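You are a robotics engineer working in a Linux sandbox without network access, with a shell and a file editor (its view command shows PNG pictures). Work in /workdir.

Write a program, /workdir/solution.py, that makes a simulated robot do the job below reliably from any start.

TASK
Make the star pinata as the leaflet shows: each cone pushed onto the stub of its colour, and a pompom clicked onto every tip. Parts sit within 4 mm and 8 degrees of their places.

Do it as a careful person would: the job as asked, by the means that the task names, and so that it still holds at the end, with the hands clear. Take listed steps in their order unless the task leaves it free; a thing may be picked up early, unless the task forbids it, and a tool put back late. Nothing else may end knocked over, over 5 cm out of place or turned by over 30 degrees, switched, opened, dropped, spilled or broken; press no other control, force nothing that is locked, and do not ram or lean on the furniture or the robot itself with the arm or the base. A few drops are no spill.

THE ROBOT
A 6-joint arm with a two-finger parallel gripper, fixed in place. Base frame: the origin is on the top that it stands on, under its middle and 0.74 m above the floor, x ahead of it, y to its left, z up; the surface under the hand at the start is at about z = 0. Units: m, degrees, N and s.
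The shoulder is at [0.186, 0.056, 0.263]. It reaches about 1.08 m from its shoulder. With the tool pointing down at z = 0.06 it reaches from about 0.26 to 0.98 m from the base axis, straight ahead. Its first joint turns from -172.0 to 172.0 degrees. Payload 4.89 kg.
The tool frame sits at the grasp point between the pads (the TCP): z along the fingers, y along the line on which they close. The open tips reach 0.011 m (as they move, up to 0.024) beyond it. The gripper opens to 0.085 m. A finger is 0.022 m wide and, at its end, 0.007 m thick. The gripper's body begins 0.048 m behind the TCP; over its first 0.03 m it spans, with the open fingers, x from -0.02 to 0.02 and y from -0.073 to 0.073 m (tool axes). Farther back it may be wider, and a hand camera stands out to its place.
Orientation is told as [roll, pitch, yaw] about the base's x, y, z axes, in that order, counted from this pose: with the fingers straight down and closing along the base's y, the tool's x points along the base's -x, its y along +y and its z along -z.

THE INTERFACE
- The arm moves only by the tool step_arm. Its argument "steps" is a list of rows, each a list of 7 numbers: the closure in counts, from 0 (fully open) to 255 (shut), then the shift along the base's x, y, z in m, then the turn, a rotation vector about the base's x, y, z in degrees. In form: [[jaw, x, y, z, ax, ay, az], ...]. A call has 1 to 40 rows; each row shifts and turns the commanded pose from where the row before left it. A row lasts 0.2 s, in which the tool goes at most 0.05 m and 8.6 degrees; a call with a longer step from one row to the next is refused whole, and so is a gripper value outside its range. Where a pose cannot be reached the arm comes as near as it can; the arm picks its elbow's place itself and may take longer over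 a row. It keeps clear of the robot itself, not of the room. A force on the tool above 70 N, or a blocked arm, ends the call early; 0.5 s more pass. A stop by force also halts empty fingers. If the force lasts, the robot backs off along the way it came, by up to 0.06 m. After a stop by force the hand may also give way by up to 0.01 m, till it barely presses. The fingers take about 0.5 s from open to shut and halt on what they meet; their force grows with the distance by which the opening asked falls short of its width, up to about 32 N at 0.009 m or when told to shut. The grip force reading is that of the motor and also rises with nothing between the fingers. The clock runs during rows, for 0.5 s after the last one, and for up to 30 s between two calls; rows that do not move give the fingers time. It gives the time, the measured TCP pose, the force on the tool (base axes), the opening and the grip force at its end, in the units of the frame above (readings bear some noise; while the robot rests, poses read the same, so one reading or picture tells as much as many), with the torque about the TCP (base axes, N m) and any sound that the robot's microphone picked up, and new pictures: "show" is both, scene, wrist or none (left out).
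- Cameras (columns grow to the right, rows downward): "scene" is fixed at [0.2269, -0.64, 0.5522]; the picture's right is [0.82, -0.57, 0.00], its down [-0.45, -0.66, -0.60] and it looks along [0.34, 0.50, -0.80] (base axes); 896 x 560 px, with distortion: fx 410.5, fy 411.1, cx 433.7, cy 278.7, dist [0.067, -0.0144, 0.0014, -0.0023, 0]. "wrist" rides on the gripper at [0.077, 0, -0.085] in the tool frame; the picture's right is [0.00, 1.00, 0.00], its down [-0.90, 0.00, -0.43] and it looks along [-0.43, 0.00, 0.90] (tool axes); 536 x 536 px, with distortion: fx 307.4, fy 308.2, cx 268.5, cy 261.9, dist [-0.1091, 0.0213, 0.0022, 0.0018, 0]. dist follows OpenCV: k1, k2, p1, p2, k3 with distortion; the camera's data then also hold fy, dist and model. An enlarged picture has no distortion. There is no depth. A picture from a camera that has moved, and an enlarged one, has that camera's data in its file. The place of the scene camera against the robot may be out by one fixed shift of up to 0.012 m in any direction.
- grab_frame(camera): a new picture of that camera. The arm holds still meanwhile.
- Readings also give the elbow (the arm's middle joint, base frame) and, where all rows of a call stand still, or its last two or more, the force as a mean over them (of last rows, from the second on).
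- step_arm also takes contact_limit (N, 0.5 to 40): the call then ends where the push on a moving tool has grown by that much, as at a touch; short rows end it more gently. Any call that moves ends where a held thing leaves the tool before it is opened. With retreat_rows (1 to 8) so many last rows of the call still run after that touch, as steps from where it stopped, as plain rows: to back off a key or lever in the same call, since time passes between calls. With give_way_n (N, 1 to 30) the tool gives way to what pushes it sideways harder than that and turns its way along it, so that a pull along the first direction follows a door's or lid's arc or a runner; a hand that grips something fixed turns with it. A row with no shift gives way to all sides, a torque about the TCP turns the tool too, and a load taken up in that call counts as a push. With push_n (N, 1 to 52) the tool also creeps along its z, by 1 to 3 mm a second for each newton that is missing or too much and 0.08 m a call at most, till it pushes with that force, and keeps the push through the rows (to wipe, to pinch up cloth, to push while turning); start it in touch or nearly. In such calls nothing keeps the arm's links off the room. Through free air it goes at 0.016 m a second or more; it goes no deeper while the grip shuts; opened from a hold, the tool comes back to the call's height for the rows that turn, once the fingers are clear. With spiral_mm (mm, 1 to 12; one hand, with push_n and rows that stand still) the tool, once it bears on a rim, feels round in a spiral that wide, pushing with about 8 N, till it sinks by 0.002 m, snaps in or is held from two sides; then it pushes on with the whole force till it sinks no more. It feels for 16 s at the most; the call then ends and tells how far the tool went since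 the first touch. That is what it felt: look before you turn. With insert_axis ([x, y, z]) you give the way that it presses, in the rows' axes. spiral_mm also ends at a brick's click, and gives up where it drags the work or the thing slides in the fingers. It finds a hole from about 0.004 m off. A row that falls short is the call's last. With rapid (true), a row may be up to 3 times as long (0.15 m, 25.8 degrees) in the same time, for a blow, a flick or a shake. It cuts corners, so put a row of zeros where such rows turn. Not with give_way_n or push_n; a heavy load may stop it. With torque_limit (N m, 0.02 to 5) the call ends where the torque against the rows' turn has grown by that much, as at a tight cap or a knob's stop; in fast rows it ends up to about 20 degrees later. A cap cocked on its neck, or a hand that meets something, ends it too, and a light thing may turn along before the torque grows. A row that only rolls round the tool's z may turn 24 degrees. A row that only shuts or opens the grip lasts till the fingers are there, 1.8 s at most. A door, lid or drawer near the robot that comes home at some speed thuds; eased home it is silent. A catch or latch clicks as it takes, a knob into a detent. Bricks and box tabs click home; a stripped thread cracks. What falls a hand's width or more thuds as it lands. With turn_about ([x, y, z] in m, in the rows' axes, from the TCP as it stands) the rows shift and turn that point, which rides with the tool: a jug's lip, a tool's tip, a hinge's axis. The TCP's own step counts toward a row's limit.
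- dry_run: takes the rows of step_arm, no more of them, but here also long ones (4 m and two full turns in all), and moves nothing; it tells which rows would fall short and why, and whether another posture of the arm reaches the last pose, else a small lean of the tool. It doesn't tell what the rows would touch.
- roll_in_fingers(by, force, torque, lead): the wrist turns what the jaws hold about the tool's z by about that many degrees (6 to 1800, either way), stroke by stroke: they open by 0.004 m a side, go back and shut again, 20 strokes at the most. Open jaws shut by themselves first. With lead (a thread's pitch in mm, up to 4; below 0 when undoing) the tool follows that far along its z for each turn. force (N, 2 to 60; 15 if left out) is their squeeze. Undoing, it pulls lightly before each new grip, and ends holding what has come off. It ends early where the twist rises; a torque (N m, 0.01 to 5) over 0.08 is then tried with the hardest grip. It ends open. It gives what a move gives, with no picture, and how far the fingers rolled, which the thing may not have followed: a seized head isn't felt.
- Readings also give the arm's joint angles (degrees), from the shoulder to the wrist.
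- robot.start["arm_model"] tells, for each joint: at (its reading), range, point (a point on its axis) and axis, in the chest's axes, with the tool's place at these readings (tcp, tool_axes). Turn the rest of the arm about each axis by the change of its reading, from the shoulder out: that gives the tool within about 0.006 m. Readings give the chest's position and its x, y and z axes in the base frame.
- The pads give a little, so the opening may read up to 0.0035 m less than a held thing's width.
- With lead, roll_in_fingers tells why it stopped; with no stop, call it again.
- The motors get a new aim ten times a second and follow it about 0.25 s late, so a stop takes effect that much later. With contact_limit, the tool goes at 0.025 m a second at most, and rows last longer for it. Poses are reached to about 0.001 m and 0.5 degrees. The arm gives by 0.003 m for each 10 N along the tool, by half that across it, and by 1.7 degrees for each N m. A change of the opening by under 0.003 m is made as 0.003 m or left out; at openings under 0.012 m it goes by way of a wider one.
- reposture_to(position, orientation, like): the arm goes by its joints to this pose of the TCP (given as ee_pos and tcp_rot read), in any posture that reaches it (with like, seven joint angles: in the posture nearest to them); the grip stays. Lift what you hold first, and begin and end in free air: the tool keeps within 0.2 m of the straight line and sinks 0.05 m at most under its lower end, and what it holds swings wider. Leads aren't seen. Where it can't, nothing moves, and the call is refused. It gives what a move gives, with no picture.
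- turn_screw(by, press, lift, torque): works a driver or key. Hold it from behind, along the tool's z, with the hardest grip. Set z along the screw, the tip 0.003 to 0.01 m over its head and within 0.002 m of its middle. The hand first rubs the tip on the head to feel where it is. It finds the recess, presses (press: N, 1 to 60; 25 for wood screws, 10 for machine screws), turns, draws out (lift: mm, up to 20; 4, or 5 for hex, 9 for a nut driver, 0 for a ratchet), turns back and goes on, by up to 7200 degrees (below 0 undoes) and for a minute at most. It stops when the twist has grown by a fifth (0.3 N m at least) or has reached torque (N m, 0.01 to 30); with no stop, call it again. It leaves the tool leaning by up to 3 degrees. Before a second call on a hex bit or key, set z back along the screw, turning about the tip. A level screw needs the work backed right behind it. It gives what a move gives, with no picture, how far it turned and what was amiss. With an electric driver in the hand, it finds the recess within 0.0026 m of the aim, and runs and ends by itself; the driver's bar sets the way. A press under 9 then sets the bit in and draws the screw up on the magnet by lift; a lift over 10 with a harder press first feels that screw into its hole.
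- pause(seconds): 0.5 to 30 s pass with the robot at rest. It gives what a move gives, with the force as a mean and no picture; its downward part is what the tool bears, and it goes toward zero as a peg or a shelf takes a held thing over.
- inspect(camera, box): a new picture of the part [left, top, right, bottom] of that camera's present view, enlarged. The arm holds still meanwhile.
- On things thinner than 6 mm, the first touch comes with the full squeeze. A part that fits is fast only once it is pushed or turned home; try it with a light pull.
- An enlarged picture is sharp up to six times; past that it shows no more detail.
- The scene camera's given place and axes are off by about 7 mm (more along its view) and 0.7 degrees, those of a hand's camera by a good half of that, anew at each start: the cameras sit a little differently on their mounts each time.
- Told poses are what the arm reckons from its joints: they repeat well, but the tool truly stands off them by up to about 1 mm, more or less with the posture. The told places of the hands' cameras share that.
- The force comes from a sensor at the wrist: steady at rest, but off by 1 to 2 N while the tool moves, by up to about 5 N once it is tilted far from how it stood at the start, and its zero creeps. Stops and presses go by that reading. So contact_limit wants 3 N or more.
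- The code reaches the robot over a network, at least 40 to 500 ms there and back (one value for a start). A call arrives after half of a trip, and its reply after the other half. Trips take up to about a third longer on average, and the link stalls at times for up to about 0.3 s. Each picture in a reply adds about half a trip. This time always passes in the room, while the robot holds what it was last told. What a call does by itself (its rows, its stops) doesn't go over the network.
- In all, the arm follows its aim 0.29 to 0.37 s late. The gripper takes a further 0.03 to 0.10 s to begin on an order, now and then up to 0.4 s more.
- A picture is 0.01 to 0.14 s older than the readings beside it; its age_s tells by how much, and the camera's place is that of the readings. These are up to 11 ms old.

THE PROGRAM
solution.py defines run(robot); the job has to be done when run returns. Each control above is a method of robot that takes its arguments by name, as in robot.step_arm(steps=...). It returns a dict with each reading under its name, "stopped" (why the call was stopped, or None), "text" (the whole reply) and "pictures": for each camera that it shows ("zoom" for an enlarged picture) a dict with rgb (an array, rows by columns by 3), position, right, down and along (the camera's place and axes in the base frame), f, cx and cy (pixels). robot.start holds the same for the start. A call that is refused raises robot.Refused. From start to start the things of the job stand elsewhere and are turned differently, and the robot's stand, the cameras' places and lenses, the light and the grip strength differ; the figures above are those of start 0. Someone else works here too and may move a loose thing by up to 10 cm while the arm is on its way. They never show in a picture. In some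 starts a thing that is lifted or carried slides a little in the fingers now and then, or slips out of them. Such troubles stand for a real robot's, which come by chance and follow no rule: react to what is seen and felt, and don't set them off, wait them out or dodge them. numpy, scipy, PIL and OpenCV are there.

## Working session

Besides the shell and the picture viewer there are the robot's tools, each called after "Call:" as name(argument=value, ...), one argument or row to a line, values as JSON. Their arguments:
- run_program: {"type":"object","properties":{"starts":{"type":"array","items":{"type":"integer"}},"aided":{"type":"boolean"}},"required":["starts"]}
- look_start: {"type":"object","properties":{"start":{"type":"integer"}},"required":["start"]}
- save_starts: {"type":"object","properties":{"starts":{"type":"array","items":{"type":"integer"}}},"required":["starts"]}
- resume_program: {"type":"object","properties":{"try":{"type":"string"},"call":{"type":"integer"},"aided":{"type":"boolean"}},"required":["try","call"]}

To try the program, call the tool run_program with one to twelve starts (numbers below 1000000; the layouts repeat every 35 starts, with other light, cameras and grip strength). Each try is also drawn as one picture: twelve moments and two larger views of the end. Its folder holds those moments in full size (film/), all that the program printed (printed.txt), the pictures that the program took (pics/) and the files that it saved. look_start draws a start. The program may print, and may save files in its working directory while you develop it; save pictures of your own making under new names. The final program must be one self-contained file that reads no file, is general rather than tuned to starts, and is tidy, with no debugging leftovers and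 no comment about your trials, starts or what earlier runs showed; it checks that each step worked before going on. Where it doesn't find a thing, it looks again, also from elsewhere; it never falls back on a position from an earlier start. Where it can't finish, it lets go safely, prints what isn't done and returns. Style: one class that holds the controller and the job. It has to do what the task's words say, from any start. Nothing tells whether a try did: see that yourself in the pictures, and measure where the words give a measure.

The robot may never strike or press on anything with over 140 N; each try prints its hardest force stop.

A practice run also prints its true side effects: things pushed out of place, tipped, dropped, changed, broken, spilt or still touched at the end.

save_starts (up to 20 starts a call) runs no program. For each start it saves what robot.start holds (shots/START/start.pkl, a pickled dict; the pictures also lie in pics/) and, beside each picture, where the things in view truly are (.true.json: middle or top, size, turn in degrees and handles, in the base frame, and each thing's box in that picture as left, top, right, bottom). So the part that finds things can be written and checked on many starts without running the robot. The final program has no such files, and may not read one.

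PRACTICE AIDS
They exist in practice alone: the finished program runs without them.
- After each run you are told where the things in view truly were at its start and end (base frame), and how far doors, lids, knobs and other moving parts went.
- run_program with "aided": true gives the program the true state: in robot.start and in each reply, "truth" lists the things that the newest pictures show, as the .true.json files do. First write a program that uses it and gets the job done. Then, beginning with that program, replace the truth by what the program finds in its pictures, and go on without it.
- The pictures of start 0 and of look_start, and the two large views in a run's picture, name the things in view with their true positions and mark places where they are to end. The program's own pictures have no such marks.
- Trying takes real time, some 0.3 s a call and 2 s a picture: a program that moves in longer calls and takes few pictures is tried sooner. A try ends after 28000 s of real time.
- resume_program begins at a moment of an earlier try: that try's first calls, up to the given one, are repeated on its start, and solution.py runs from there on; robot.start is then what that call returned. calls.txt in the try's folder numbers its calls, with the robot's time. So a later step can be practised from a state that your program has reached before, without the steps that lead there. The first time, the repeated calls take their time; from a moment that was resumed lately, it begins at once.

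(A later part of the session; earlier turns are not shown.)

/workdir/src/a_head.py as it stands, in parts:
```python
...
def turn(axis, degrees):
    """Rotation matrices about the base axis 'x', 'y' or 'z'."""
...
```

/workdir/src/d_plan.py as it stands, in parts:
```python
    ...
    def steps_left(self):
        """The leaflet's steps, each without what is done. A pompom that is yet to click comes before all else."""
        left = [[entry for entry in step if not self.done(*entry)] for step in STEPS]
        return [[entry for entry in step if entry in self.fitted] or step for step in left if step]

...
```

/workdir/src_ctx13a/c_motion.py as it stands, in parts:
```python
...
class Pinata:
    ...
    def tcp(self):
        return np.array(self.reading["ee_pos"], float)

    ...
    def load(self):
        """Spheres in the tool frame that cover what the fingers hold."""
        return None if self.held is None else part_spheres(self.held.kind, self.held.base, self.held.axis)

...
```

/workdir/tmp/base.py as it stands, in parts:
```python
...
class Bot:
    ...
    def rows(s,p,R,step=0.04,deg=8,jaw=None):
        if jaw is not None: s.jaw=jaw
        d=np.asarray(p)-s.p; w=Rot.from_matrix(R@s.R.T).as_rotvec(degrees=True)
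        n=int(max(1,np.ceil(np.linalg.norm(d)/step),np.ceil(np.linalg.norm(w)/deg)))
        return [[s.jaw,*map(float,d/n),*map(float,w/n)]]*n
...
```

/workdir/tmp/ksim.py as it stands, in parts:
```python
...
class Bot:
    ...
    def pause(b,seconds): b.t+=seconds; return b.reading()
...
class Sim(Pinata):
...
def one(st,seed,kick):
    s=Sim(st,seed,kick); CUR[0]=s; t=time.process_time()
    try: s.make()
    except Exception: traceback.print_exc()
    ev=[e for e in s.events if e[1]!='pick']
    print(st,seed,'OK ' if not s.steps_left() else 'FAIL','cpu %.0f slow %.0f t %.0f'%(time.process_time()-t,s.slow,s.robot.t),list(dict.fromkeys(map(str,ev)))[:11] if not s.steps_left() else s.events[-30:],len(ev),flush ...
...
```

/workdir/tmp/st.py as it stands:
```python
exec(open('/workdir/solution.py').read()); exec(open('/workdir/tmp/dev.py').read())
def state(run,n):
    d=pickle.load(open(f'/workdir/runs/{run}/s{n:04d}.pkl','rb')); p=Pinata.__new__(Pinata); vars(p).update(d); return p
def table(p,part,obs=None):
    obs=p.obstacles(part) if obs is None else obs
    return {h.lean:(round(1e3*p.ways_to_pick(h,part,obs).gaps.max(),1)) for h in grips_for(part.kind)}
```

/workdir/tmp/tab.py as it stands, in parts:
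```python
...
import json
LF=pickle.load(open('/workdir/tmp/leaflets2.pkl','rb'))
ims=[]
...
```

View /workdir/tmp/a.png

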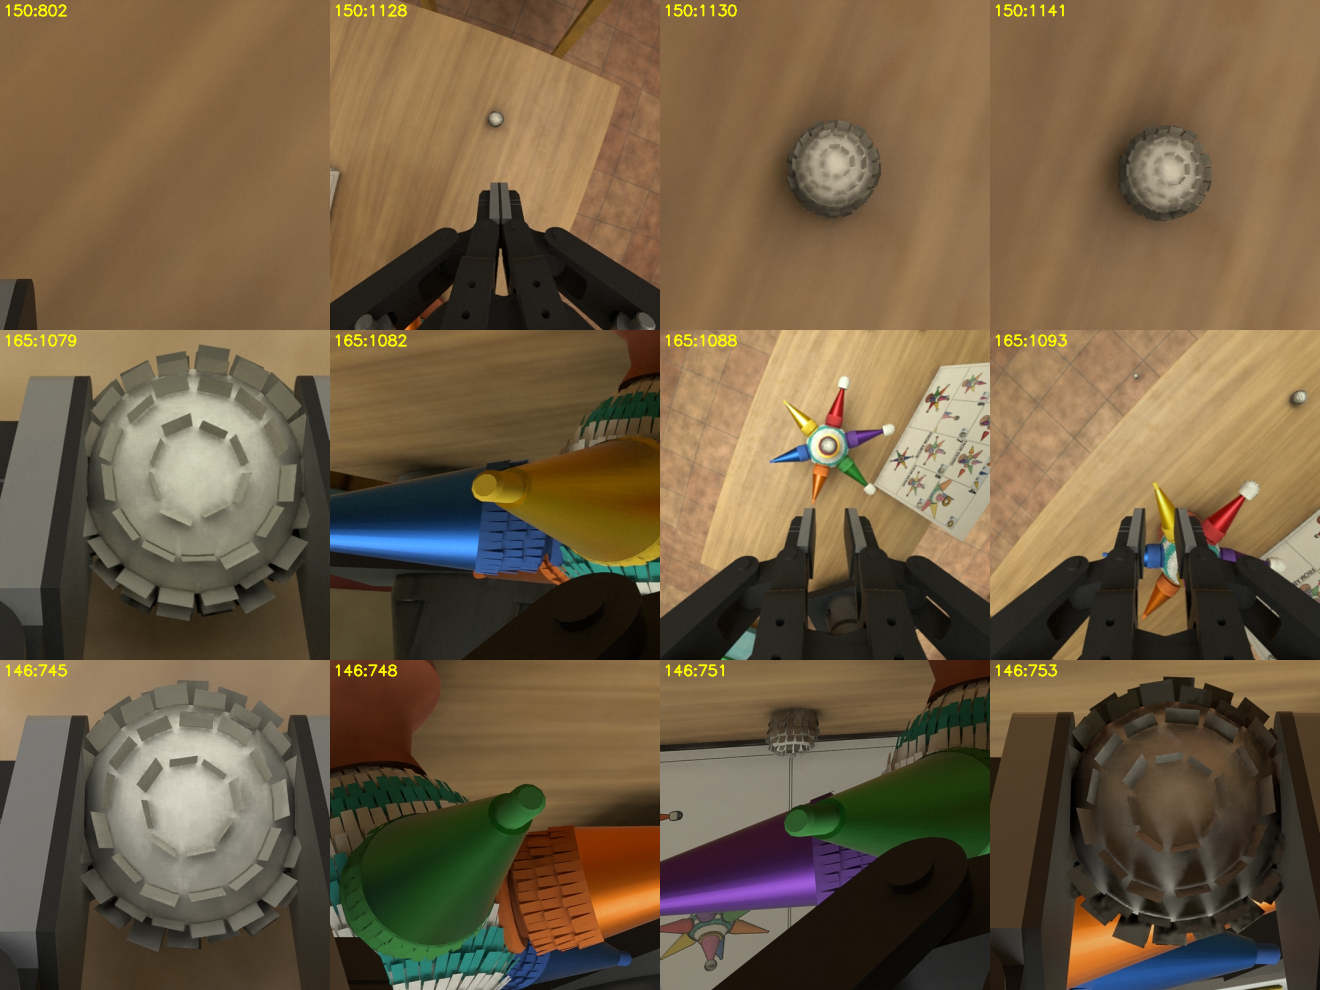

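```bash
cd /workdir && cat > tmp/lf3.py <<'EOF'
exec(open('/workdir/tmp/st.py').read())
import glob,re
LF={}
for f in sorted(glob.glob('/workdir/runs/0[4-6]*/log.txt')):
    run=f.split('/')[-2]; st=int(run.split('start')[1])%35
    ss=sorted(glob.glob(f'/workdir/runs/{run}/s0*.pkl'))
    if len(ss)<3 or not ss[0].endswith('s0000.pkl'): continue
    d=pickle.load(open(ss[1],'rb'))
    if d.get('leaflet') and d['leaflet'].share>0.5: LF[st]=dict(vars(d['leaflet']),swung=d.get('swung',0))
print(sorted(LF), {k:round(v['swung'],1) for k,v in LF.items() if v['swung']})
pickle.dump(LF,open('/workdir/tmp/leaflets3.pkl','wb'))
old=pickle.load(open('/workdir/tmp/leaflets2.pkl','rb')); print(type(old),[k for k in range(35) if old[k] is None])
EOF
python tmp/lf3.py; sed -i 's/leaflets2/leaflets3/' tmp/tab.py; python tmp/tab.py 0 1 2 4 5 6 10 11 25 30 7 12
```

```text
[0, 1, 2, 3, 4, 5, 6, 7, 8, 9, 10, 11, 12, 13, 14, 15, 16, 17, 18, 19, 20, 21, 22, 23, 24, 25, 26, 29, 30, 31, 32, 34] {17: np.float64(2.8), 9: np.float64(7.0), 8: np.float64(1.4), 26: np.float64(4.2), 13: np.float64(2.8), 2: np.float64(1.4)}
<class 'dict'> [2]
```

View /workdir/tmp/a.png

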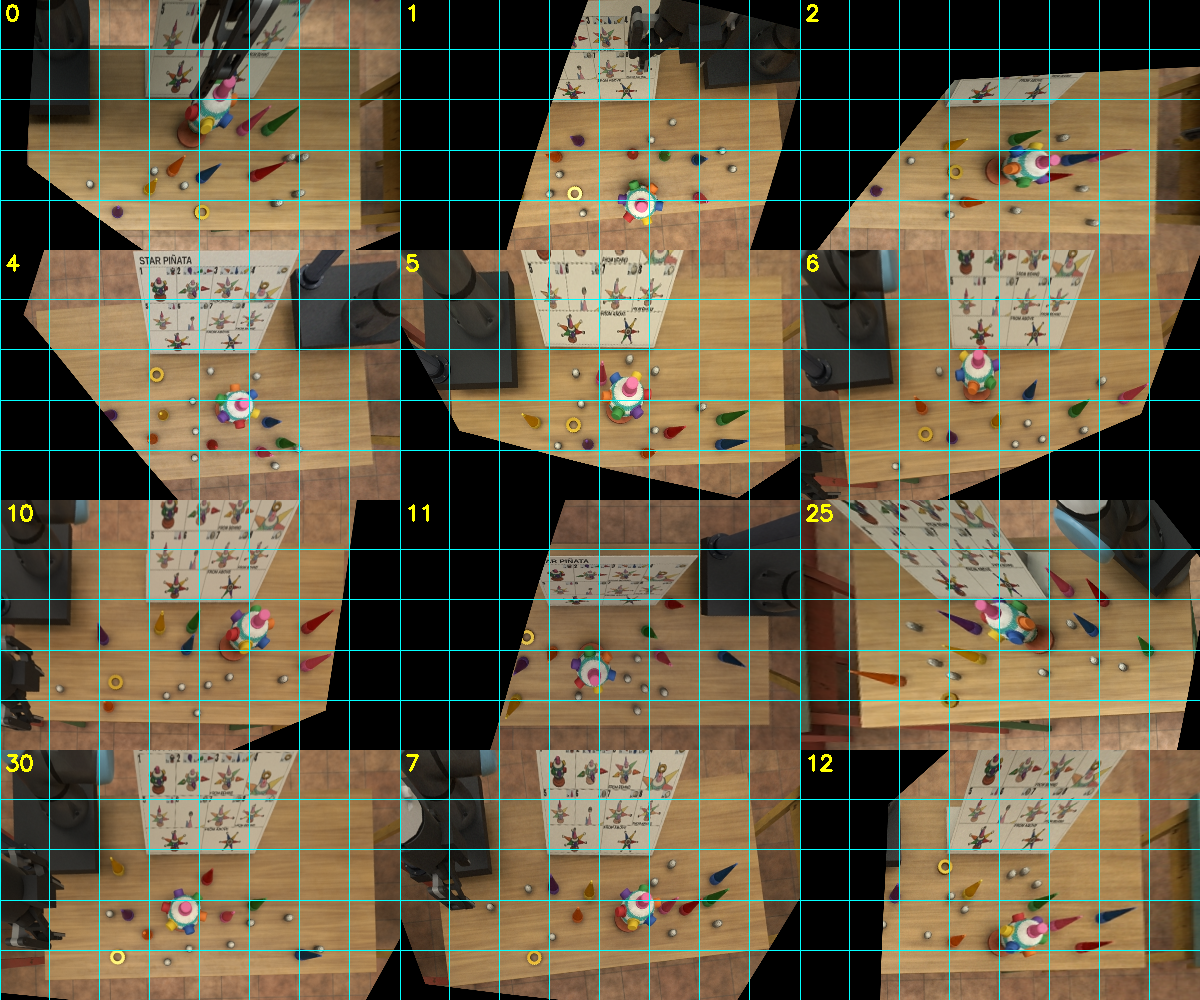

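```bash
cd /workdir && cp solution.py tmp/plain.py && cat > solution.py <<'EOF'
def run(robot):
    s=robot.start
    print({k:s[k] for k in ('time','ee_pos','tcp_rot','wrist_force','gripper_width','grip_force')})
    r=robot.pause(seconds=0.5); print(r['wrist_force'])
    for c in ('scene','wrist'):
        for t in robot.grab_frame(camera=c)['truth']:
            if 'ros' in t['name'] or 'ball' in t['name']: print(c,{k:t[k] for k in ('name','centre','yaw','tilt','foot_top_z')})
EOF
grep -nE "PROUD|SETBACK" -A3 runs/068_start146/log.txt | cut -c1-150 | tail -30
```

```text
208:[1361] SETBACK the pompom has slipped from the fingers ['send:1001', 'note:993', 'note:993', 'note:992']
209-[1361] ---- call 926 fitted 13 clicked 5
210-[1368] look_at_ball -> (161, [411.3, -284.6], 49.2, 1)
211-[1368] survey ([('pompom', 'white')], (0.42, array([ 0.6335, -0.3222,  0.125 ])))
--
264:[1681] PROUD green
265-[1681]   fit_piece white [189] shift [0.7, -3.4, -1.1] tilt 0.0 share 0.81
266-[1688] ---- call 1150 fitted 15 clicked 7
267-[1694] look_at_ball -> (191, [419.9, -288.7], 50.6, 0)
--
269:[1694] PROUD red
270-[1694]   fit_piece white [191] shift [-0.7, 0.6, -0.6] tilt 0.0 share 0.75
271-[1694]   fit_piece white [191] shift [-0.7, -0.1, -1.1] tilt 0.0 share 0.79
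272-[1694]   fit_piece white [191] shift [-0.7, -0.4, -0.9] tilt 0.0 share 0.81
--
282:[1711] PROUD green
283-[1711]   fit_piece white [193] shift [0.3, -3.0, -0.3] tilt 0.0 share 0.79
284-[1718] ---- call 1170 fitted 15 clicked 7
285-[1724] look_at_ball -> (195, [408.6, -291.5], 52.8, 0)
--
287:[1724] PROUD red
288-[1724]   fit_piece white [195] shift [-0.6, 0.5, -0.5] tilt 0.0 share 0.72
289-[1724]   fit_piece white [195] shift [-0.7, -0.2, -1.1] tilt 0.0 share 0.69
290-[1724]   fit_piece white [195] shift [-0.9, 0.0, -0.9] tilt 0.0 share 0.78
--
300:[1739] PROUD green
301-[1739]   fit_piece white [197] shift [0.5, -3.1, -0.8] tilt 0.0 share 0.83
```

Call:
resume_program(
  try="067_start141",
  call=521,
  aided=true,
)

```text
start 141: the program ran to its end; ended at 871 s after 3 calls; force stops 0; side effects: pn rosette is still touched; picture: runs/069_start141/film.png
truly, at the start (base frame, m): pinata ball middle [0.523, -0.483, 0.092], turned -45.0 degrees; red cone middle [0.353, -0.493, 0.05], turned -86.0 degrees; yellow cone middle [0.475, -0.956, 0.05], turned -41.0 degrees; blue cone middle [0.399, -0.244, 0.05], turned -155.0 degrees; orange cone middle [0.337, -0.79, 0.05], turned -107.0 degrees; green cone middle [0.371, -0.37, 0.05], turned 115.0 degrees; purple cone middle [0.282, -0.699, 0.05], turned 20.0 degrees; pink cone middle [0.546, -0.252, 0.05], turned 125.0 degrees; gold rosette middle [0.486, -0.732, 0.005], turned 118.0 degrees; white pompom middle [0.478, -0.826, 0.013], turned 72.0 degrees; white pompom middle [0.563, -0.705, 0.013], turned 123.0 degrees; white pompom middle [0.407, -0.782, 0.013], turned -70.0 degrees; white pompom middle [0.446, -0.113, 0.013], turned -86.0 degrees; white pompom middle [0.306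, -0.416, 0.013], turned 51.0 degrees; white pompom middle [0.245, -0.328, 0.013], turned -117.0 degrees; white pompom middle [0.373, -0.147, 0.013], turned -51.0 degrees
truly, at the end (base frame, m): pinata ball middle [0.504, -0.461, 0.092], turned -14.0 degrees; red cone middle [0.606, -0.488, 0.117], turned -115.0 degrees; yellow cone middle [0.577, -0.386, 0.117], turned 94.0 degrees; blue cone middle [0.474, -0.36, 0.117], turned -153.0 degrees; orange cone middle [0.402, -0.436, 0.118], turned -106.0 degrees; green cone middle [0.43, -0.536, 0.117], turned -49.0 degrees; purple cone middle [0.531, -0.562, 0.118], turned 23.0 degrees; pink cone middle [0.546, -0.252, 0.05], turned 125.0 degrees; gold rosette middle [0.504, -0.462, 0.159], turned 125.0 degrees; white pompom middle [0.478, -0.826, 0.013], turned 72.0 degrees; white pompom middle [0.563, -0.705, 0.013], turned 123.0 degrees; white pompom middle [0.407, -0.782, 0.013], turned -70.0 degrees; white pompom middle [0.306, -0.416, 0.013], turned 51.0 degrees; white pompom middle [0.245, -0.328, 0.013], turned -117.0 degrees; white pompom middle [0.373, -0.147, 0.013], turned -51.0 degrees
{'time': 868.9, 'ee_pos': [0.5044, -0.4618, 0.1703], 'tcp_rot': [-0.1, 0.6, -160.2], 'wrist_force': [0.1, -0.3, 1.5], 'gripper_width': 0.0532, 'grip_force': 24.8}
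[-0.3, -0.3, 1.3]
scene {'name': 'pinata ball', 'centre': [0.504, -0.461, 0.092], 'yaw': -14.0, 'tilt': 0, 'foot_top_z': [0.0, 0.183]}
scene {'name': 'gold rosette', 'centre': [0.504, -0.462, 0.159], 'yaw': 125.0, 'tilt': 1, 'foot_top_z': [0.154, 0.164]}
wrist {'name': 'pinata ball', 'centre': [0.504, -0.461, 0.092], 'yaw': -14.0, 'tilt': 0, 'foot_top_z': [0.0, 0.183]}
wrist {'name': 'gold rosette', 'centre': [0.504, -0.462, 0.159], 'yaw': 125.0, 'tilt': 1, 'foot_top_z': [0.154, 0.164]}
```

```bash
cd /workdir && cp tmp/plain.py solution.py; sed -n 255,304p runs/068_start146/log.txt | cut -c1-110; cat > tmp/pr.py <<'EOF'
exec(open('/workdir/tmp/st.py').read())
import sys
print(open('/workdir/tmp/dev.py').read()[:1500])
EOF
python tmp/pr.py
```

```text
[1664] click ('blue', 0.006)
[1674] heard snap
[1674] ---- call 1142 fitted 15 clicked 7
[1681] look_at_ball -> (189, [423.1, -295.5], 50.6, 0)
[1681]   fit_piece white [189] shift [-0.0, 1.4, -0.9] tilt 0.0 share 0.62
[1681]   fit_piece white [189] shift [-1.0, 1.6, 0.2] tilt 0.0 share 1.00
[1681]   fit_piece white [189] shift [-0.4, 0.1, -0.8] tilt 0.0 share 0.71
[1681]   fit_piece white [189] shift [-0.7, -0.5, -0.9] tilt 0.0 share 0.78
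[1681]   fit_piece white [189] shift [1.1, -3.0, 0.3] tilt 0.0 share 0.73
[1681] PROUD green
[1681]   fit_piece white [189] shift [0.7, -3.4, -1.1] tilt 0.0 share 0.81
[1688] ---- call 1150 fitted 15 clicked 7
[1694] look_at_ball -> (191, [419.9, -288.7], 50.6, 0)
[1694]   fit_piece white [191] shift [1.2, 2.9, 0.3] tilt 0.0 share 0.96
[1694] PROUD red
[1694]   fit_piece white [191] shift [-0.7, 0.6, -0.6] tilt 0.0 share 0.75
[1694]   fit_piece white [191] shift [-0.7, -0.1, -1.1] tilt 0.0 share 0.79
[1694]   fit_piece white [191] shift [-0.7, -0.4, -0.9] tilt 0.0 share 0.81
[1694]   fit_piece white [191] shift [0.3, -0.8, -1.1] tilt 0.0 share 0.83
[1694]   fit_piece white [191] shift [0.4, -3.2, -0.7] tilt 0.0 share 0.79
[1705] ---- call 1162 fitted 15 clicked 7
[1711] look_at_ball -> (193, [410.6, -298.5], 51.7, 0)
[1711]   fit_piece white [193] shift [0.4, 1.1, -0.8] tilt 0.0 share 0.60
[1711]   fit_piece white [193] shift [-1.3, 1.3, -0.5] tilt 0.0 share 0.68
[1711]   fit_piece white [193] shift [-1.0, -0.5, -1.4] tilt 0.0 share 0.79
[1711]   fit_piece white [193] shift [-1.2, -0.1, -0.6] tilt 0.0 share 0.77
[1711]   fit_piece white [193] shift [3.2, -1.8, 0.2] tilt 0.0 share 0.87
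[1711] PROUD green
[1711]   fit_piece white [193] shift [0.3, -3.0, -0.3] tilt 0.0 share 0.79
[1718] ---- call 1170 fitted 15 clicked 7
[1724] look_at_ball -> (195, [408.6, -291.5], 52.8, 0)
[1724]   fit_piece white [195] shift [1.1, 2.7, 0.4] tilt 0.0 share 0.88
[1724] PROUD red
[1724]   fit_piece white [195] shift [-0.6, 0.5, -0.5] tilt 0.0 share 0.72
[1724]   fit_piece white [195] shift [-0.7, -0.2, -1.1] tilt 0.0 share 0.69
[1724]   fit_piece white [195] shift [-0.9, 0.0, -0.9] tilt 0.0 share 0.78
[1724]   fit_piece white [195] shift [0.6, -0.8, -1.0] tilt 0.0 share 0.82
[1724]   fit_piece white [195] shift [0.6, -3.2, -0.7] tilt 0.0 share 0.74
[1733] ---- call 1180 fitted 15 clicked 7
[1739] look_at_ball -> (197, [402.7, -298.2], 53.7, 0)
[1739]   fit_piece white [197] shift [0.2, 1.3, -0.8] tilt 0.0 share 0.58
[1739]   fit_piece white [197] shift [-1.6, 1.5, -0.0] tilt 0.0 share 0.61
[1739]   fit_piece white [197] shift [-0.9, -0.2, -1.1] tilt 0.0 share 0.76
[1739]   fit_piece white [197] shift [-1.0, -0.2, -0.4] tilt 0.0 share 0.83
[1739]   fit_piece white [197] shift [1.5, -2.2, 0.5] tilt 0.0 share 1.00
[1739] PROUD green
[1739]   fit_piece white [197] shift [0.5, -3.1, -0.8] tilt 0.0 share 0.83
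import pickle,glob,sys,time,numpy as np,cv2
np.set_printoptions(suppress=True,precision=4,linewidth=170)
L=pickle.load(open('/workdir/tmp/layouts.pkl','rb'))
def proj(p,X):
    A=np.c_[p['right'],p['down'],p['along']]; d=(np.array(X,float).reshape(-1,3)-p['position'])@A
    K=np.array([[p['f'],0,p['cx']],[0,p.get('fy',p['f']),p['cy']],[0,0,1]])
    u=cv2.projectPoints(d,np.zeros(3),np.zeros(3),K,np.array(p.get('dist',[0]*5),float))[0][:,0]
    u[(d[:,2]<0.01)|(np.abs(d[:,:2]).max(1)>1.2*d[:,2])]=-99; return u
def raw_view(p):
    rgb=p['rgb']; f=p['f']; c=np.array([p['cx'],p['cy']])
    if 'dist' in p:
        K=np.array([[p['f'],0,p['cx']],[0,p['fy'],p['cy']],[0,0,1]]); f=0.92*f; N=np.array([[f,0,c[0]],[0,f,c[1]],[0,0,1]])
        rgb=cv2.undistort(rgb,K,np.array(p['dist'],float),None,N)
    return Record(rgb=rgb,f=f,centre=c,eye=np.array(p['position']),axes=np.c_[p['right'],p['down'],p['along']])
def truth_pieces(T):
    out=[]
    for t in T:
        c=np.array(t['centre']); n=t['name'].split()
        if n[-1]=='ball':
            c[2]=BALL_HEIGHT; A=turn('z',t['yaw']); out+=[piece('sphere',None,c,A),piece('foot','foot',c,A),piece('top stub','pink stub',c,A)]+[piece('side stub',k+' stub',c,A@frame_along(direction(b,STUB_RISE))) for k,b in STUB_BEARING.items()]
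        elif len(n)>1: out.append(piece(n[1],n[0],c*[1,1,0],np.eye(3)))
    return out
def tool_of(r): return np.array(r['ee_pos']),Rotation.from_euler('xyz',r['tcp_rot'],degrees=True).as_matrix()@TOOL_DOWN
def bala
```

```bash
cd /workdir && cat tmp/sh2.py; python tmp/sh2.py 2 560 068_146 195 197; grep -n "def fit_piece" -A32 src/b_vision.py; grep -n "def match_outlines" -A48 src/b_vision.py
```

```text
import sys,glob; exec(open('/workdir/tmp/dev.py').read())
cols,size=int(sys.argv[1]),int(sys.argv[2]); ims=[]
for a in sys.argv[3:]:
    if '_' in a: run=a.replace('_','_start'); continue
    raw=a.endswith('r'); n=a.rstrip('r')
    f=[] if raw else glob.glob(f'/workdir/runs/{run}/v{int(n):03d}_*.jpg'); ims.append(cv2.imread(f[0]) if f else cv2.imdecode(pickle.load(open(f'/workdir/runs/{run}/v{int(n):03d}.pkl','rb'))['rgb'],1)[:,:,::-1].copy()); cv2.putText(ims[-1],run[9:]+':'+n,(5,25),0,.8,(0,255,255),2)
sheet(ims,cols,size,'/workdir/tmp/a.png')
444:def fit_piece(views, solid, pivot, others, spread, reaches):
445-    """A piece moved to where the pictures show it, and how well it agrees with them.
446-
447-    spread tells how far it may be off: across its axis, along it (m) and in tilt (degrees)."""
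448-    def placed(x):
449-        return displaced(solid, pivot, np.concatenate([solid.axes @ x[:3], solid.axes[:, :2] @ x[3:]]))
450-
451-    x, share = fit_outlines(lambda x: [(view, [placed(x)] + others) for view in views], np.zeros(5),
452-                            np.repeat(spread, (2, 1, 2)), reaches)
453-    return placed(x), share
454-
455-
456-def edges_in(view, blur):
457-    """The edges of a picture, as complex numbers of size 0 to 1 whose angle is twice that of the edge's normal."""
458-    grey = np.log(cv2.GaussianBlur(view.rgb.astype(np.float32).mean(-1), (0, 0), blur) + 12)
459-    slope = (cv2.Sobel(grey, -1, 1, 0) + 1j * cv2.Sobel(grey, -1, 0, 1)) / 8
460-    return np.where(view.blind, 0, slope ** 2 / (np.abs(slope) ** 2 + 0.012 ** 2))
461-
462-
463-def centre_pompom(view, solid, reach):
464-    """A pompom shifted across its axis to where a close picture shows its rings of flaps, and how clear they are.
465-
466-    It mirrors its surroundings, so this goes by the direction of edges alone."""
467-    axis = solid.axes[:, 2]
468-    middle = solid.origin + 0.02 * axis
469-    pixel = (middle - view.eye) @ view.axes[:, 2] / view.f
470-    edges = edges_in(view, 1.5)
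471-    heights, radii = FLAP_RINGS.T[..., None, None]
472-    spokes = radii * direction(np.arange(0, 360, 3)) @ solid.axes.T
473-    points = solid.origin + heights * axis + spokes
474-    facing = (unit(spokes + (heights - 0.014) * axis) * unit(view.eye - points)).sum(-1) > -0.25
475-    places = project(view, points)
476-    tangents = unit(np.roll(places, 1, 1) - np.roll(places, -1, 1)) @ (1, 1j)
118:def match_outlines(view, pieces, reach):
119-    """Seeks the outline of each coloured piece in the picture, at most reach (m) from where it should be.
120-
121-    Yields the piece's index, points on it, their outward normals in the picture, how many pixels farther out
122-    the picture shows them (NaN if it does not) and the size of a pixel."""
123-    masks = [silhouette(view, solid) for solid in pieces]
124-    covered = view.blind.copy()
125-    for index in np.argsort([distance_to(view, solid) for solid in pieces]):
126-        solid, mask = pieces[index], masks[index]
127-        if solid.colour and mask.any():
128-            pixel = distance_to(view, solid) / view.f
129-            border = np.vstack(cv2.findContours(mask, cv2.RETR_LIST, cv2.CHAIN_APPROX_NONE)[0])[:, 0]
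130-            border = border[::max(1, len(border) // 200)]
131-            soft = cv2.GaussianBlur(mask.astype(np.float32), (0, 0), 2.0)
132-            normals = -unit(np.stack([sample(soft, border + step) - sample(soft, border - step)
133-                                      for step in np.eye(2)], -1))
134-            alike = sum((other for k, other in enumerate(masks) if k != index and pieces[k].colour == solid.colour),
135-                        covered.astype(np.uint8))
136-            depth = max(2.0, 0.0015 / pixel)
137-            seen = np.all([sample(alike, border + t * normals, 1) == 0 for t in (-depth, 0, depth)], 0)
138-            border, normals = border[seen], normals[seen]
139-            if len(border) > 3:
140-                span = max(reach / pixel, 1.5)
141-                step = max(0.5, span / 24)
142-                window, edge = int(max(2.0, 0.003 / pixel, span / 2) / step), int(max(1.0, 1.25 / step))
143-                t = np.arange(-int(span / step) - window, int(span / step) + window + 1) * step
144-                line = (border[:, None] + t[:, None] * normals[:, None]).astype(np.float32)
145-                total = np.cumsum(sample(view.masks[solid.colour], line), 1)
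146-                tone = cv2.remap(view.tone, line, None, cv2.INTER_LINEAR, borderMode=cv2.BORDER_REPLICATE)
147-                k = np.arange(window, len(t) - window)
148-                gate = (2 * total[:, k] - total[:, k - window] - total[:, k + window]) / window
149-                contrast = np.linalg.norm(tone[:, k + edge] - tone[:, k - edge], axis=-1)
150-                best = np.argmax(gate * contrast * (1 - 0.3 * np.abs(t[k]) / span), 1)
151-                found = (gate[np.arange(len(best)), best] > 0.3) & (best > 0) & (best < len(k) - 1)
152-                local = solid.rings.reshape(-1, 3)
153-                nearest = cKDTree(project(view, solid.origin + local @ solid.axes.T)).query(border)[1]
154-                yield index, local[nearest], normals, np.where(found, t[k][best], np.nan), pixel
155-        covered |= mask > 0
156-
157-
158-def fit_outlines(scenes, start, spread, reaches):
159-    """Moves a model until its outlines lie on those in the pictures.
160-
161-    scenes(x) lists (view, pieces) for the parameters x, which may stray from start by about spread.
162-    Returns the parameters and the share of the outlines that agree with the pictures."""
163-    start, spread = np.array(start, float), np.array(spread, float)
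164-    x, share = start.copy(), 0.0
165-    for reach in reaches:
166-        matches = [(k, *match) for k, (view, pieces) in enumerate(scenes(x))
```

View /workdir/tmp/a.png

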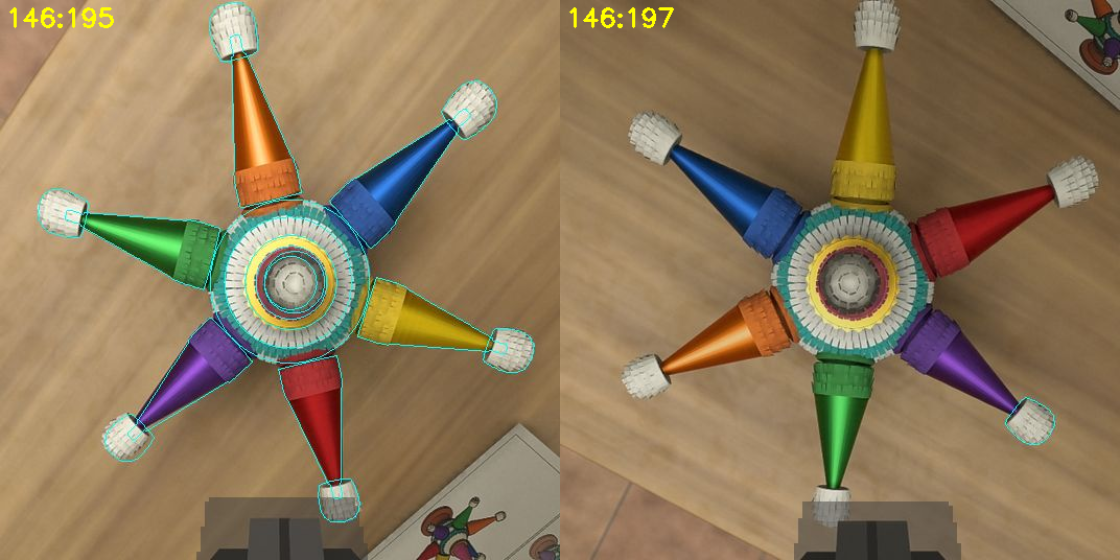

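```bash
cd /workdir && cat tmp/fake.py | head -20; cat > tmp/rsim.py <<'EOF'
import sys
src=open('/workdir/tmp/ksim.py').read().split("if __name__=='__main__'")[0]
exec(src)
LF3=pickle.load(open('/workdir/tmp/leaflets3.pkl','rb'))
for k in range(35):
    if LF[k] is None: LF[k]={a:b for a,b in LF3[k].items() if a!='swung'}
from scipy.stats import norm
_step=Bot.step_arm
def step(b,steps,**k):
    s=b.sim; p=b.tcp.copy()
    if s.held:
        names=[f.name for f in traceback.extract_stack()]
        phase='sight' if 'measure_seat' in names else 'down' if 'set_down' in names else 'fit' if 'fit' in names else 'lift' if 'pick' in names else 'look'
        if phase=='sight':
            s.nsight=getattr(s,'nsight',0)+1; phase='carry' if s.last not in('carry','sight') else 'sight'
        s.last=phase
        lf=s.lf0; A=turn('z',lf.bearing)
        for r in steps:
            d=np.array(r[1:4]); p=p+d
            if np.linalg.norm(d)<0.003: continue
            land=(p+d/0.2*(np.sqrt(2*max(p[2],0)/9.8)+0.12)-lf.foot)@A; sg=0.45*p[2]+0.005
            stay=(norm.cdf((0.22-land[1])/sg)-norm.cdf((-0.49-land[1])/sg))*(norm.cdf((0.65-land[0])/sg)-norm.cdf((-0.65-land[0])/sg))
            s.rows.append((id(s.held),s.held.kind,phase,1-stay,p[2],land[1])); s.keep.append(s.held)
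    return _step(b,steps,**k)
Bot.step_arm=step
_i=Sim.__init__
def init(s,*a): _i(s,*a); s.rows=[]; s.keep=[]; s.lf0=Record(**vars(s.leaflet)); s.last=None; s.b0=((s.ball.centre-s.lf0.foot)@turn('z',s.lf0.bearing))[:2]
Sim.__init__=init
from collections import defaultdict
import io,contextlib
tot=defaultdict(float); n=0; allr=[]; nrows=0
for st in map(int,sys.argv[3:]):
    with contextlib.redirect_stdout(io.StringIO()): s=one(st,int(sys.argv[2]),float(sys.argv[1]))
    cnt=Counter(r[0] for r in s.rows); per=defaultdict(float)
    for i,kind,phase,risk,*_ in s.rows: per[phase]+=risk/cnt[i]/15; per[kind]+=risk/cnt[i]/15; per['all']+=risk/cnt[i]/15
    b1=((s.ball.centre-s.lf0.foot)@turn('z',s.lf0.bearing))[:2]
    ev=[e for e in s.events if e[1]!='pick']
    print(st,'OK' if not s.steps_left() else 'FAIL','risk %.3f'%per['all'],'ball',s.b0.round(2),b1.round(2),'carries',len(cnt),'rows',len(s.rows),'t %.0f'%s.robot.t,[e[1:3] for e in ev if e[1] in('SB','SHIFT','TURN','NAN POSE')][:6],flush=True)
    for k in per: tot[k]+=per[k]
    n+=1; tot['carries']+=len(cnt); tot['rows']+=len(s.rows); tot['rowrisk']+=sum(r[3] for r in s.rows)
print({k:round(float(v)/n,4) for k,v in tot.items()})
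EOF
export OMP_NUM_THREADS=1 OPENBLAS_NUM_THREADS=1; (time python tmp/rsim.py 0 0 $(seq 0 2 34) > tmp/r0a.txt 2>&1 &  python tmp/rsim.py 0 0 $(seq 1 2 34) > tmp/r0b.txt 2>&1; wait); cat tmp/r0a.txt tmp/r0b.txt | cut -c1-190
```

```text
exec(open('tmp/dev.py').read())
exec(''.join(open(f'src/{n}.py').read() for n in('a_head','b_vision','c_motion','d_plan','e_look','f_job')))
def fake(st,LF):
    s=Pinata(Record(start=pickle.load(open(f'shots/{st}/start.pkl','rb')))); t=L[st][0]; s.ball=ball_at([*t['centre'][:2],t['yaw']]); s.leaflet=LF and Record(**LF[st])
    s.loose=[resting(q['name'].split()[1],{'gold':'yellow'}.get(q['name'].split()[0],q['name'].split()[0]),q['centre'],'upright') for q in L[st][1:]]; return s
Still running in the background as job /tmp/bash_jobs.1000/9ba938ab6f52 (pid 5001).
real	9m3.621s
user	8m56.590s
sys	0m1.065s
```

```bash
cd /workdir && cat tmp/r0a.txt tmp/r0b.txt | sed 's/np.int64//g; s/np.float64//g' | cut -c1-170
```

```text
0 FAIL risk 0.032 ball [-0.15 -0.14] [-0.17 -0.19] carries 16 rows 629 t 704 [('SHIFT', 45), ('SB', 'no pompom can be reached'), ('SB', 'no pompom can be reached'), ('SB'
2 OK risk 0.075 ball [-0.01 -0.28] [-0.02 -0.28] carries 17 rows 623 t 627 [('SHIFT', 0), ('TURN', 0)]
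4 OK risk 0.062 ball [ 0.1  -0.23] [ 0.03 -0.27] carries 20 rows 653 t 705 [('SHIFT', 57)]
6 OK risk 0.031 ball [-0.11 -0.16] [-0.14 -0.22] carries 18 rows 629 t 696 [('SHIFT', 63), ('TURN', 0)]
8 OK risk 0.055 ball [ 0.09 -0.28] [ 0.09 -0.27] carries 16 rows 571 t 585 [('TURN', 0)]
10 OK risk 0.049 ball [ 0.13 -0.18] [-0.02 -0.24] carries 23 rows 709 t 827 [('SHIFT', 72), ('SHIFT', 156), ('TURN', 0)]
12 OK risk 0.095 ball [-0.   -0.38] [ 0.   -0.31] carries 16 rows 657 t 626 [('SHIFT', 57)]
14 OK risk 0.030 ball [ 0.04 -0.22] [ 0.03 -0.22] carries 19 rows 763 t 696 [('SHIFT', 0), ('SB', 'there is no spot to set the pompom down'), ('SB', 'there is no room for
16 OK risk 0.090 ball [-0.06 -0.3 ] [-0.04 -0.29] carries 15 rows 594 t 557 [('SHIFT', 0)]
18 OK risk 0.126 ball [-0.02 -0.33] [-0.   -0.32] carries 15 rows 638 t 571 []
20 OK risk 0.044 ball [-0.   -0.17] [-0.02 -0.22] carries 18 rows 623 t 650 [('SHIFT', 63)]
22 OK risk 0.102 ball [ 0.03 -0.32] [ 0.03 -0.33] carries 18 rows 673 t 644 [('SHIFT', 0)]
24 OK risk 0.074 ball [-0.03 -0.34] [-0.03 -0.3 ] carries 19 rows 654 t 694 [('SHIFT', 28)]
26 OK risk 0.086 ball [ 0.08 -0.32] [ 0.08 -0.31] carries 15 rows 645 t 584 [('SHIFT', 0)]
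28 OK risk 0.027 ball [ 0.04 -0.19] [ 0.05 -0.21] carries 16 rows 608 t 640 [('SHIFT', 20)]
30 OK risk 0.049 ball [-0.09 -0.26] [-0.04 -0.26] carries 19 rows 697 t 707 [('SHIFT', 57), ('SB', 'there is no spot to set the cone down'), ('SHIFT', 40)]
32 OK risk 0.129 ball [-0.13 -0.31] [-0.13 -0.33] carries 16 rows 618 t 584 [('SHIFT', 20)]
34 OK risk 0.086 ball [-0.01 -0.33] [-0.03 -0.34] carries 16 rows 648 t 622 [('SHIFT', 20), ('TURN', 0)]
{'lift': 0.0008, 'cone': 0.0187, 'all': 0.0691, 'down': 0.0019, 'pompom': 0.0483, 'carry': 0.037, 'sight': 0.0173, 'fit': 0.0116, 'rosette': 0.0021, 'carries': 17.3333, '
1 OK risk 0.122 ball [ 0.14 -0.38] [ 0.16 -0.37] carries 15 rows 602 t 582 [('SHIFT', 28)]
3 OK risk 0.140 ball [-0.1  -0.34] [-0.08 -0.33] carries 16 rows 584 t 562 []
5 OK risk 0.031 ball [ 0.05 -0.25] [ 0.03 -0.27] carries 18 rows 650 t 639 []
7 OK risk 0.045 ball [ 0.11 -0.26] [-0.01 -0.26] carries 26 rows 834 t 917 [('SHIFT', 122), ('SB', 'there is no spot to set the cone down'), ('SHIFT', 128)]
9 OK risk 0.029 ball [ 0.07 -0.24] [ 0.08 -0.22] carries 16 rows 625 t 583 []
11 OK risk 0.054 ball [-0.04 -0.21] [ 0.02 -0.25] carries 16 rows 652 t 597 [('SHIFT', 72)]
13 OK risk 0.028 ball [ 0.06 -0.2 ] [ 0.08 -0.23] carries 17 rows 646 t 642 [('SHIFT', 20)]
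15 OK risk 0.055 ball [ 0.15 -0.23] [ 0.16 -0.28] carries 16 rows 589 t 592 [('SHIFT', 60)]
17 OK risk 0.063 ball [-0.08 -0.14] [-0.04 -0.24] carries 16 rows 588 t 583 [('SHIFT', 117)]
19 OK risk 0.043 ball [ 0.01 -0.25] [ 0.02 -0.25] carries 18 rows 668 t 642 [('SHIFT', 0)]
21 OK risk 0.132 ball [-0.19 -0.37] [-0.22 -0.35] carries 15 rows 634 t 567 []
23 OK risk 0.069 ball [-0.04 -0.38] [-0.1  -0.32] carries 19 rows 684 t 680 [('SHIFT', 85)]
25 OK risk 0.007 ball [ 0.18 -0.17] [ 0.17 -0.18] carries 15 rows 616 t 581 [('SHIFT', 20), ('SHIFT', 0)]
27 OK risk 0.054 ball [ 0.07 -0.27] [ 0.11 -0.27] carries 15 rows 624 t 572 [('SHIFT', 40)]
29 OK risk 0.069 ball [-0.05 -0.25] [-0.08 -0.25] carries 18 rows 668 t 670 [('SHIFT', 40), ('TURN', 0)]
31 OK risk 0.032 ball [-0.07 -0.15] [-0.11 -0.23] carries 17 rows 630 t 611 [('SHIFT', 82)]
33 OK risk 0.019 ball [ 0.03 -0.12] [-0.01 -0.21] carries 19 rows 572 t 673 [('SHIFT', 100)]
{'lift': 0.0008, 'cone': 0.0175, 'all': 0.0584, 'carry': 0.0305, 'sight': 0.016, 'fit': 0.0105, 'rosette': 0.0016, 'pompom': 0.0392, 'carries': 17.1765, 'rows': 639.1765,
```

```bash
cd /workdir && grep -n "def kit_spheres" -A26 src/b_vision.py; grep -n "def star_part" -A16 src/b_vision.py; grep -n "def places_between" -A14 src/b_vision.py;  grep -n "def seat_of" -A16 src/b_vision.py; cat tmp/ed.py
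```

```text
510:def kit_spheres(ball, fitted, loose, skip=None, slack=0.0):
511-    """Spheres (x, y, z, radius) that cover the kit, but for a loose part, or a stub with its parts, to skip."""
512-    found = [[(0.0, 0.0, -1.0, 0.0)]] + [part_spheres(part.kind, part.base, part.axis) - (0, 0, 0, slack)
513-                                         for part in loose if part is not skip]
514-    if ball is not None:
515-        foot = ball.centre + 0.04 * direction(np.arange(0, 360, 30)) - (BALL_HEIGHT - 0.006) * UP
516-        found += [[(*ball.centre, 0.058), (*(ball.centre - 0.07 * UP), 0.036)], np.column_stack([foot, [0.016] * 12])]
517-        for stub in STUBS:
518-            if stub != skip and ("cone", stub) not in fitted:
519-                end, axis = stub_end(ball, stub)
520-                found.append([(*(end - 0.011 * axis), 0.019)])
521-        for part in (star_part(ball, kind, stub) for kind, stub in fitted if stub != skip):
522-            found.append(part_spheres(part.kind, part.base, part.axis))
523-    return np.vstack(found)
524-
525-
526-def overhung(part, obstacles):
527-    """Whether a loose part would meet something above it when it is lifted."""
528-    spheres = part_spheres(part.kind, part.base, part.axis)[:, None]
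529-    gaps = [(np.linalg.norm(spheres[..., :3] + rise * UP - obstacles[:, :3], axis=-1)
530-             - spheres[..., 3] - obstacles[:, 3]).min() for rise in (0.0, 0.01, 0.02, 0.03)]
531-    return min(gaps) < min(TIGHT, gaps[0] - 0.002)
532-
533-
534-def stub_end(ball, stub):
535-    axis = star_part(ball, "cone", stub, sagging=False).axis
536-    return ball.centre + (TOP_STUB_END if stub == "pink" else SIDE_STUB_END) * axis, axis
319:def star_part(ball, kind, colour, sagging=True):
320-    """Where a part sits on the ball. The side cones sag a little on their stubs."""
321-    if colour == "pink":
322-        axis = UP
323-        base = (COLLAR_TOP + (kind != "rosette") * ROSETTE_HEIGHT) * UP
324-    else:
325-        axis = direction(ball.bearing + STUB_BEARING[colour], STUB_RISE - sagging * CONE_SAG)
326-        base = (COLLAR_TOP + sagging * 0.0015) * direction(ball.bearing + STUB_BEARING[colour], STUB_RISE)
327-    return Record(kind=kind, colour=PART_COLOUR.get(kind, colour), stub=colour,
328-                  base=ball.centre + base + (kind == "pompom") * PIN_FOOT * axis, axis=axis)
329-
330-
331-def stub_piece(ball, colour, ringed):
332-    """A stub. The top one may be ringed by the rosette, which hides its collar."""
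333-    shape = "side stub" if colour != "pink" else "ringed stub" if ringed else "top stub"
334-    return piece(shape, colour, ball.centre, frame_along(stub_end(ball, colour)[1], SLANT))
335-
544:def places_between(ball, goal):
545-    """Places of the ball, close together, on its straight way to a goal."""
546-    shift, twist = goal.centre - ball.centre, goal.bearing - ball.bearing
547-    return [Record(centre=ball.centre + share * shift, bearing=ball.bearing + share * twist)
548-            for share in np.linspace(0, 1, int(max(np.linalg.norm(shift) / 0.02, abs(twist) / 8)) + 2)]
549-
550-
551-def carried(tcp, axes, ball, place):
552-    """Tool poses as they become when they go along with the ball to another place."""
553-    twist = turn("z", place.bearing - ball.bearing)
554-    return place.centre + (tcp - ball.centre) @ twist.T, twist @ axes
555-
556-
557-def seat_of(ball, kind, stub):
558-    """What a part goes onto: its piece, its end and axis, how deep the part slides on and how wide it is."""
557:def seat_of(ball, kind, stub):
558-    """What a part goes onto: its piece, its end and axis, how deep the part slides on and how wide it is."""
559-    if kind == "pompom":
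560-        cone = star_part(ball, "cone", stub)
561-        return Record(piece=part_piece(cone), length=CONE_LENGTH, end=cone.base + CONE_LENGTH * cone.axis,
562-                      axis=cone.axis, depth=CONE_LENGTH - PIN_FOOT, radius=0.007)
563-    end, axis = stub_end(ball, stub)
564-    return Record(piece=stub_piece(ball, stub, kind == "cone"), length=(end - ball.centre) @ axis, end=end, axis=axis,
565-                  depth=(end - star_part(ball, kind, stub, sagging=False).base) @ axis, radius=STUB_RADIUS)
566-
567-
568-def leaflet_distance(leaflet, points):
569-    """Distance to the wedge that holds the leaflet and its stand. Until it is found it may stand anywhere."""
570-    if leaflet is None:
571-        return np.maximum(points[..., 2] - 0.26, 0.36 - np.linalg.norm(points[..., :2] - SHOULDER[:2], axis=-1))
572-    x, y, z = np.moveaxis((points - leaflet.foot) @ turn("z", leaflet.bearing), -1, 0)
573-    _, c, s = direction(90, LEAFLET_LEAN)
def sub(fn,a,b):
    fn='/workdir/src/'+fn+'.py'; s=open(fn).read(); assert s.count(a)==1,(fn,a,s.count(a)); open(fn,'w').write(s.replace(a,b))
def between(fn,a,b,new):
    fn='/workdir/src/'+fn+'.py'; s=open(fn).read(); assert s.count(a)==1,(fn,a,s.count(a)); i=s.index(a); j=s.index(b,i+len(a)) if b else len(s); open(fn,'w').write(s[:i]+new+s[j:])
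```

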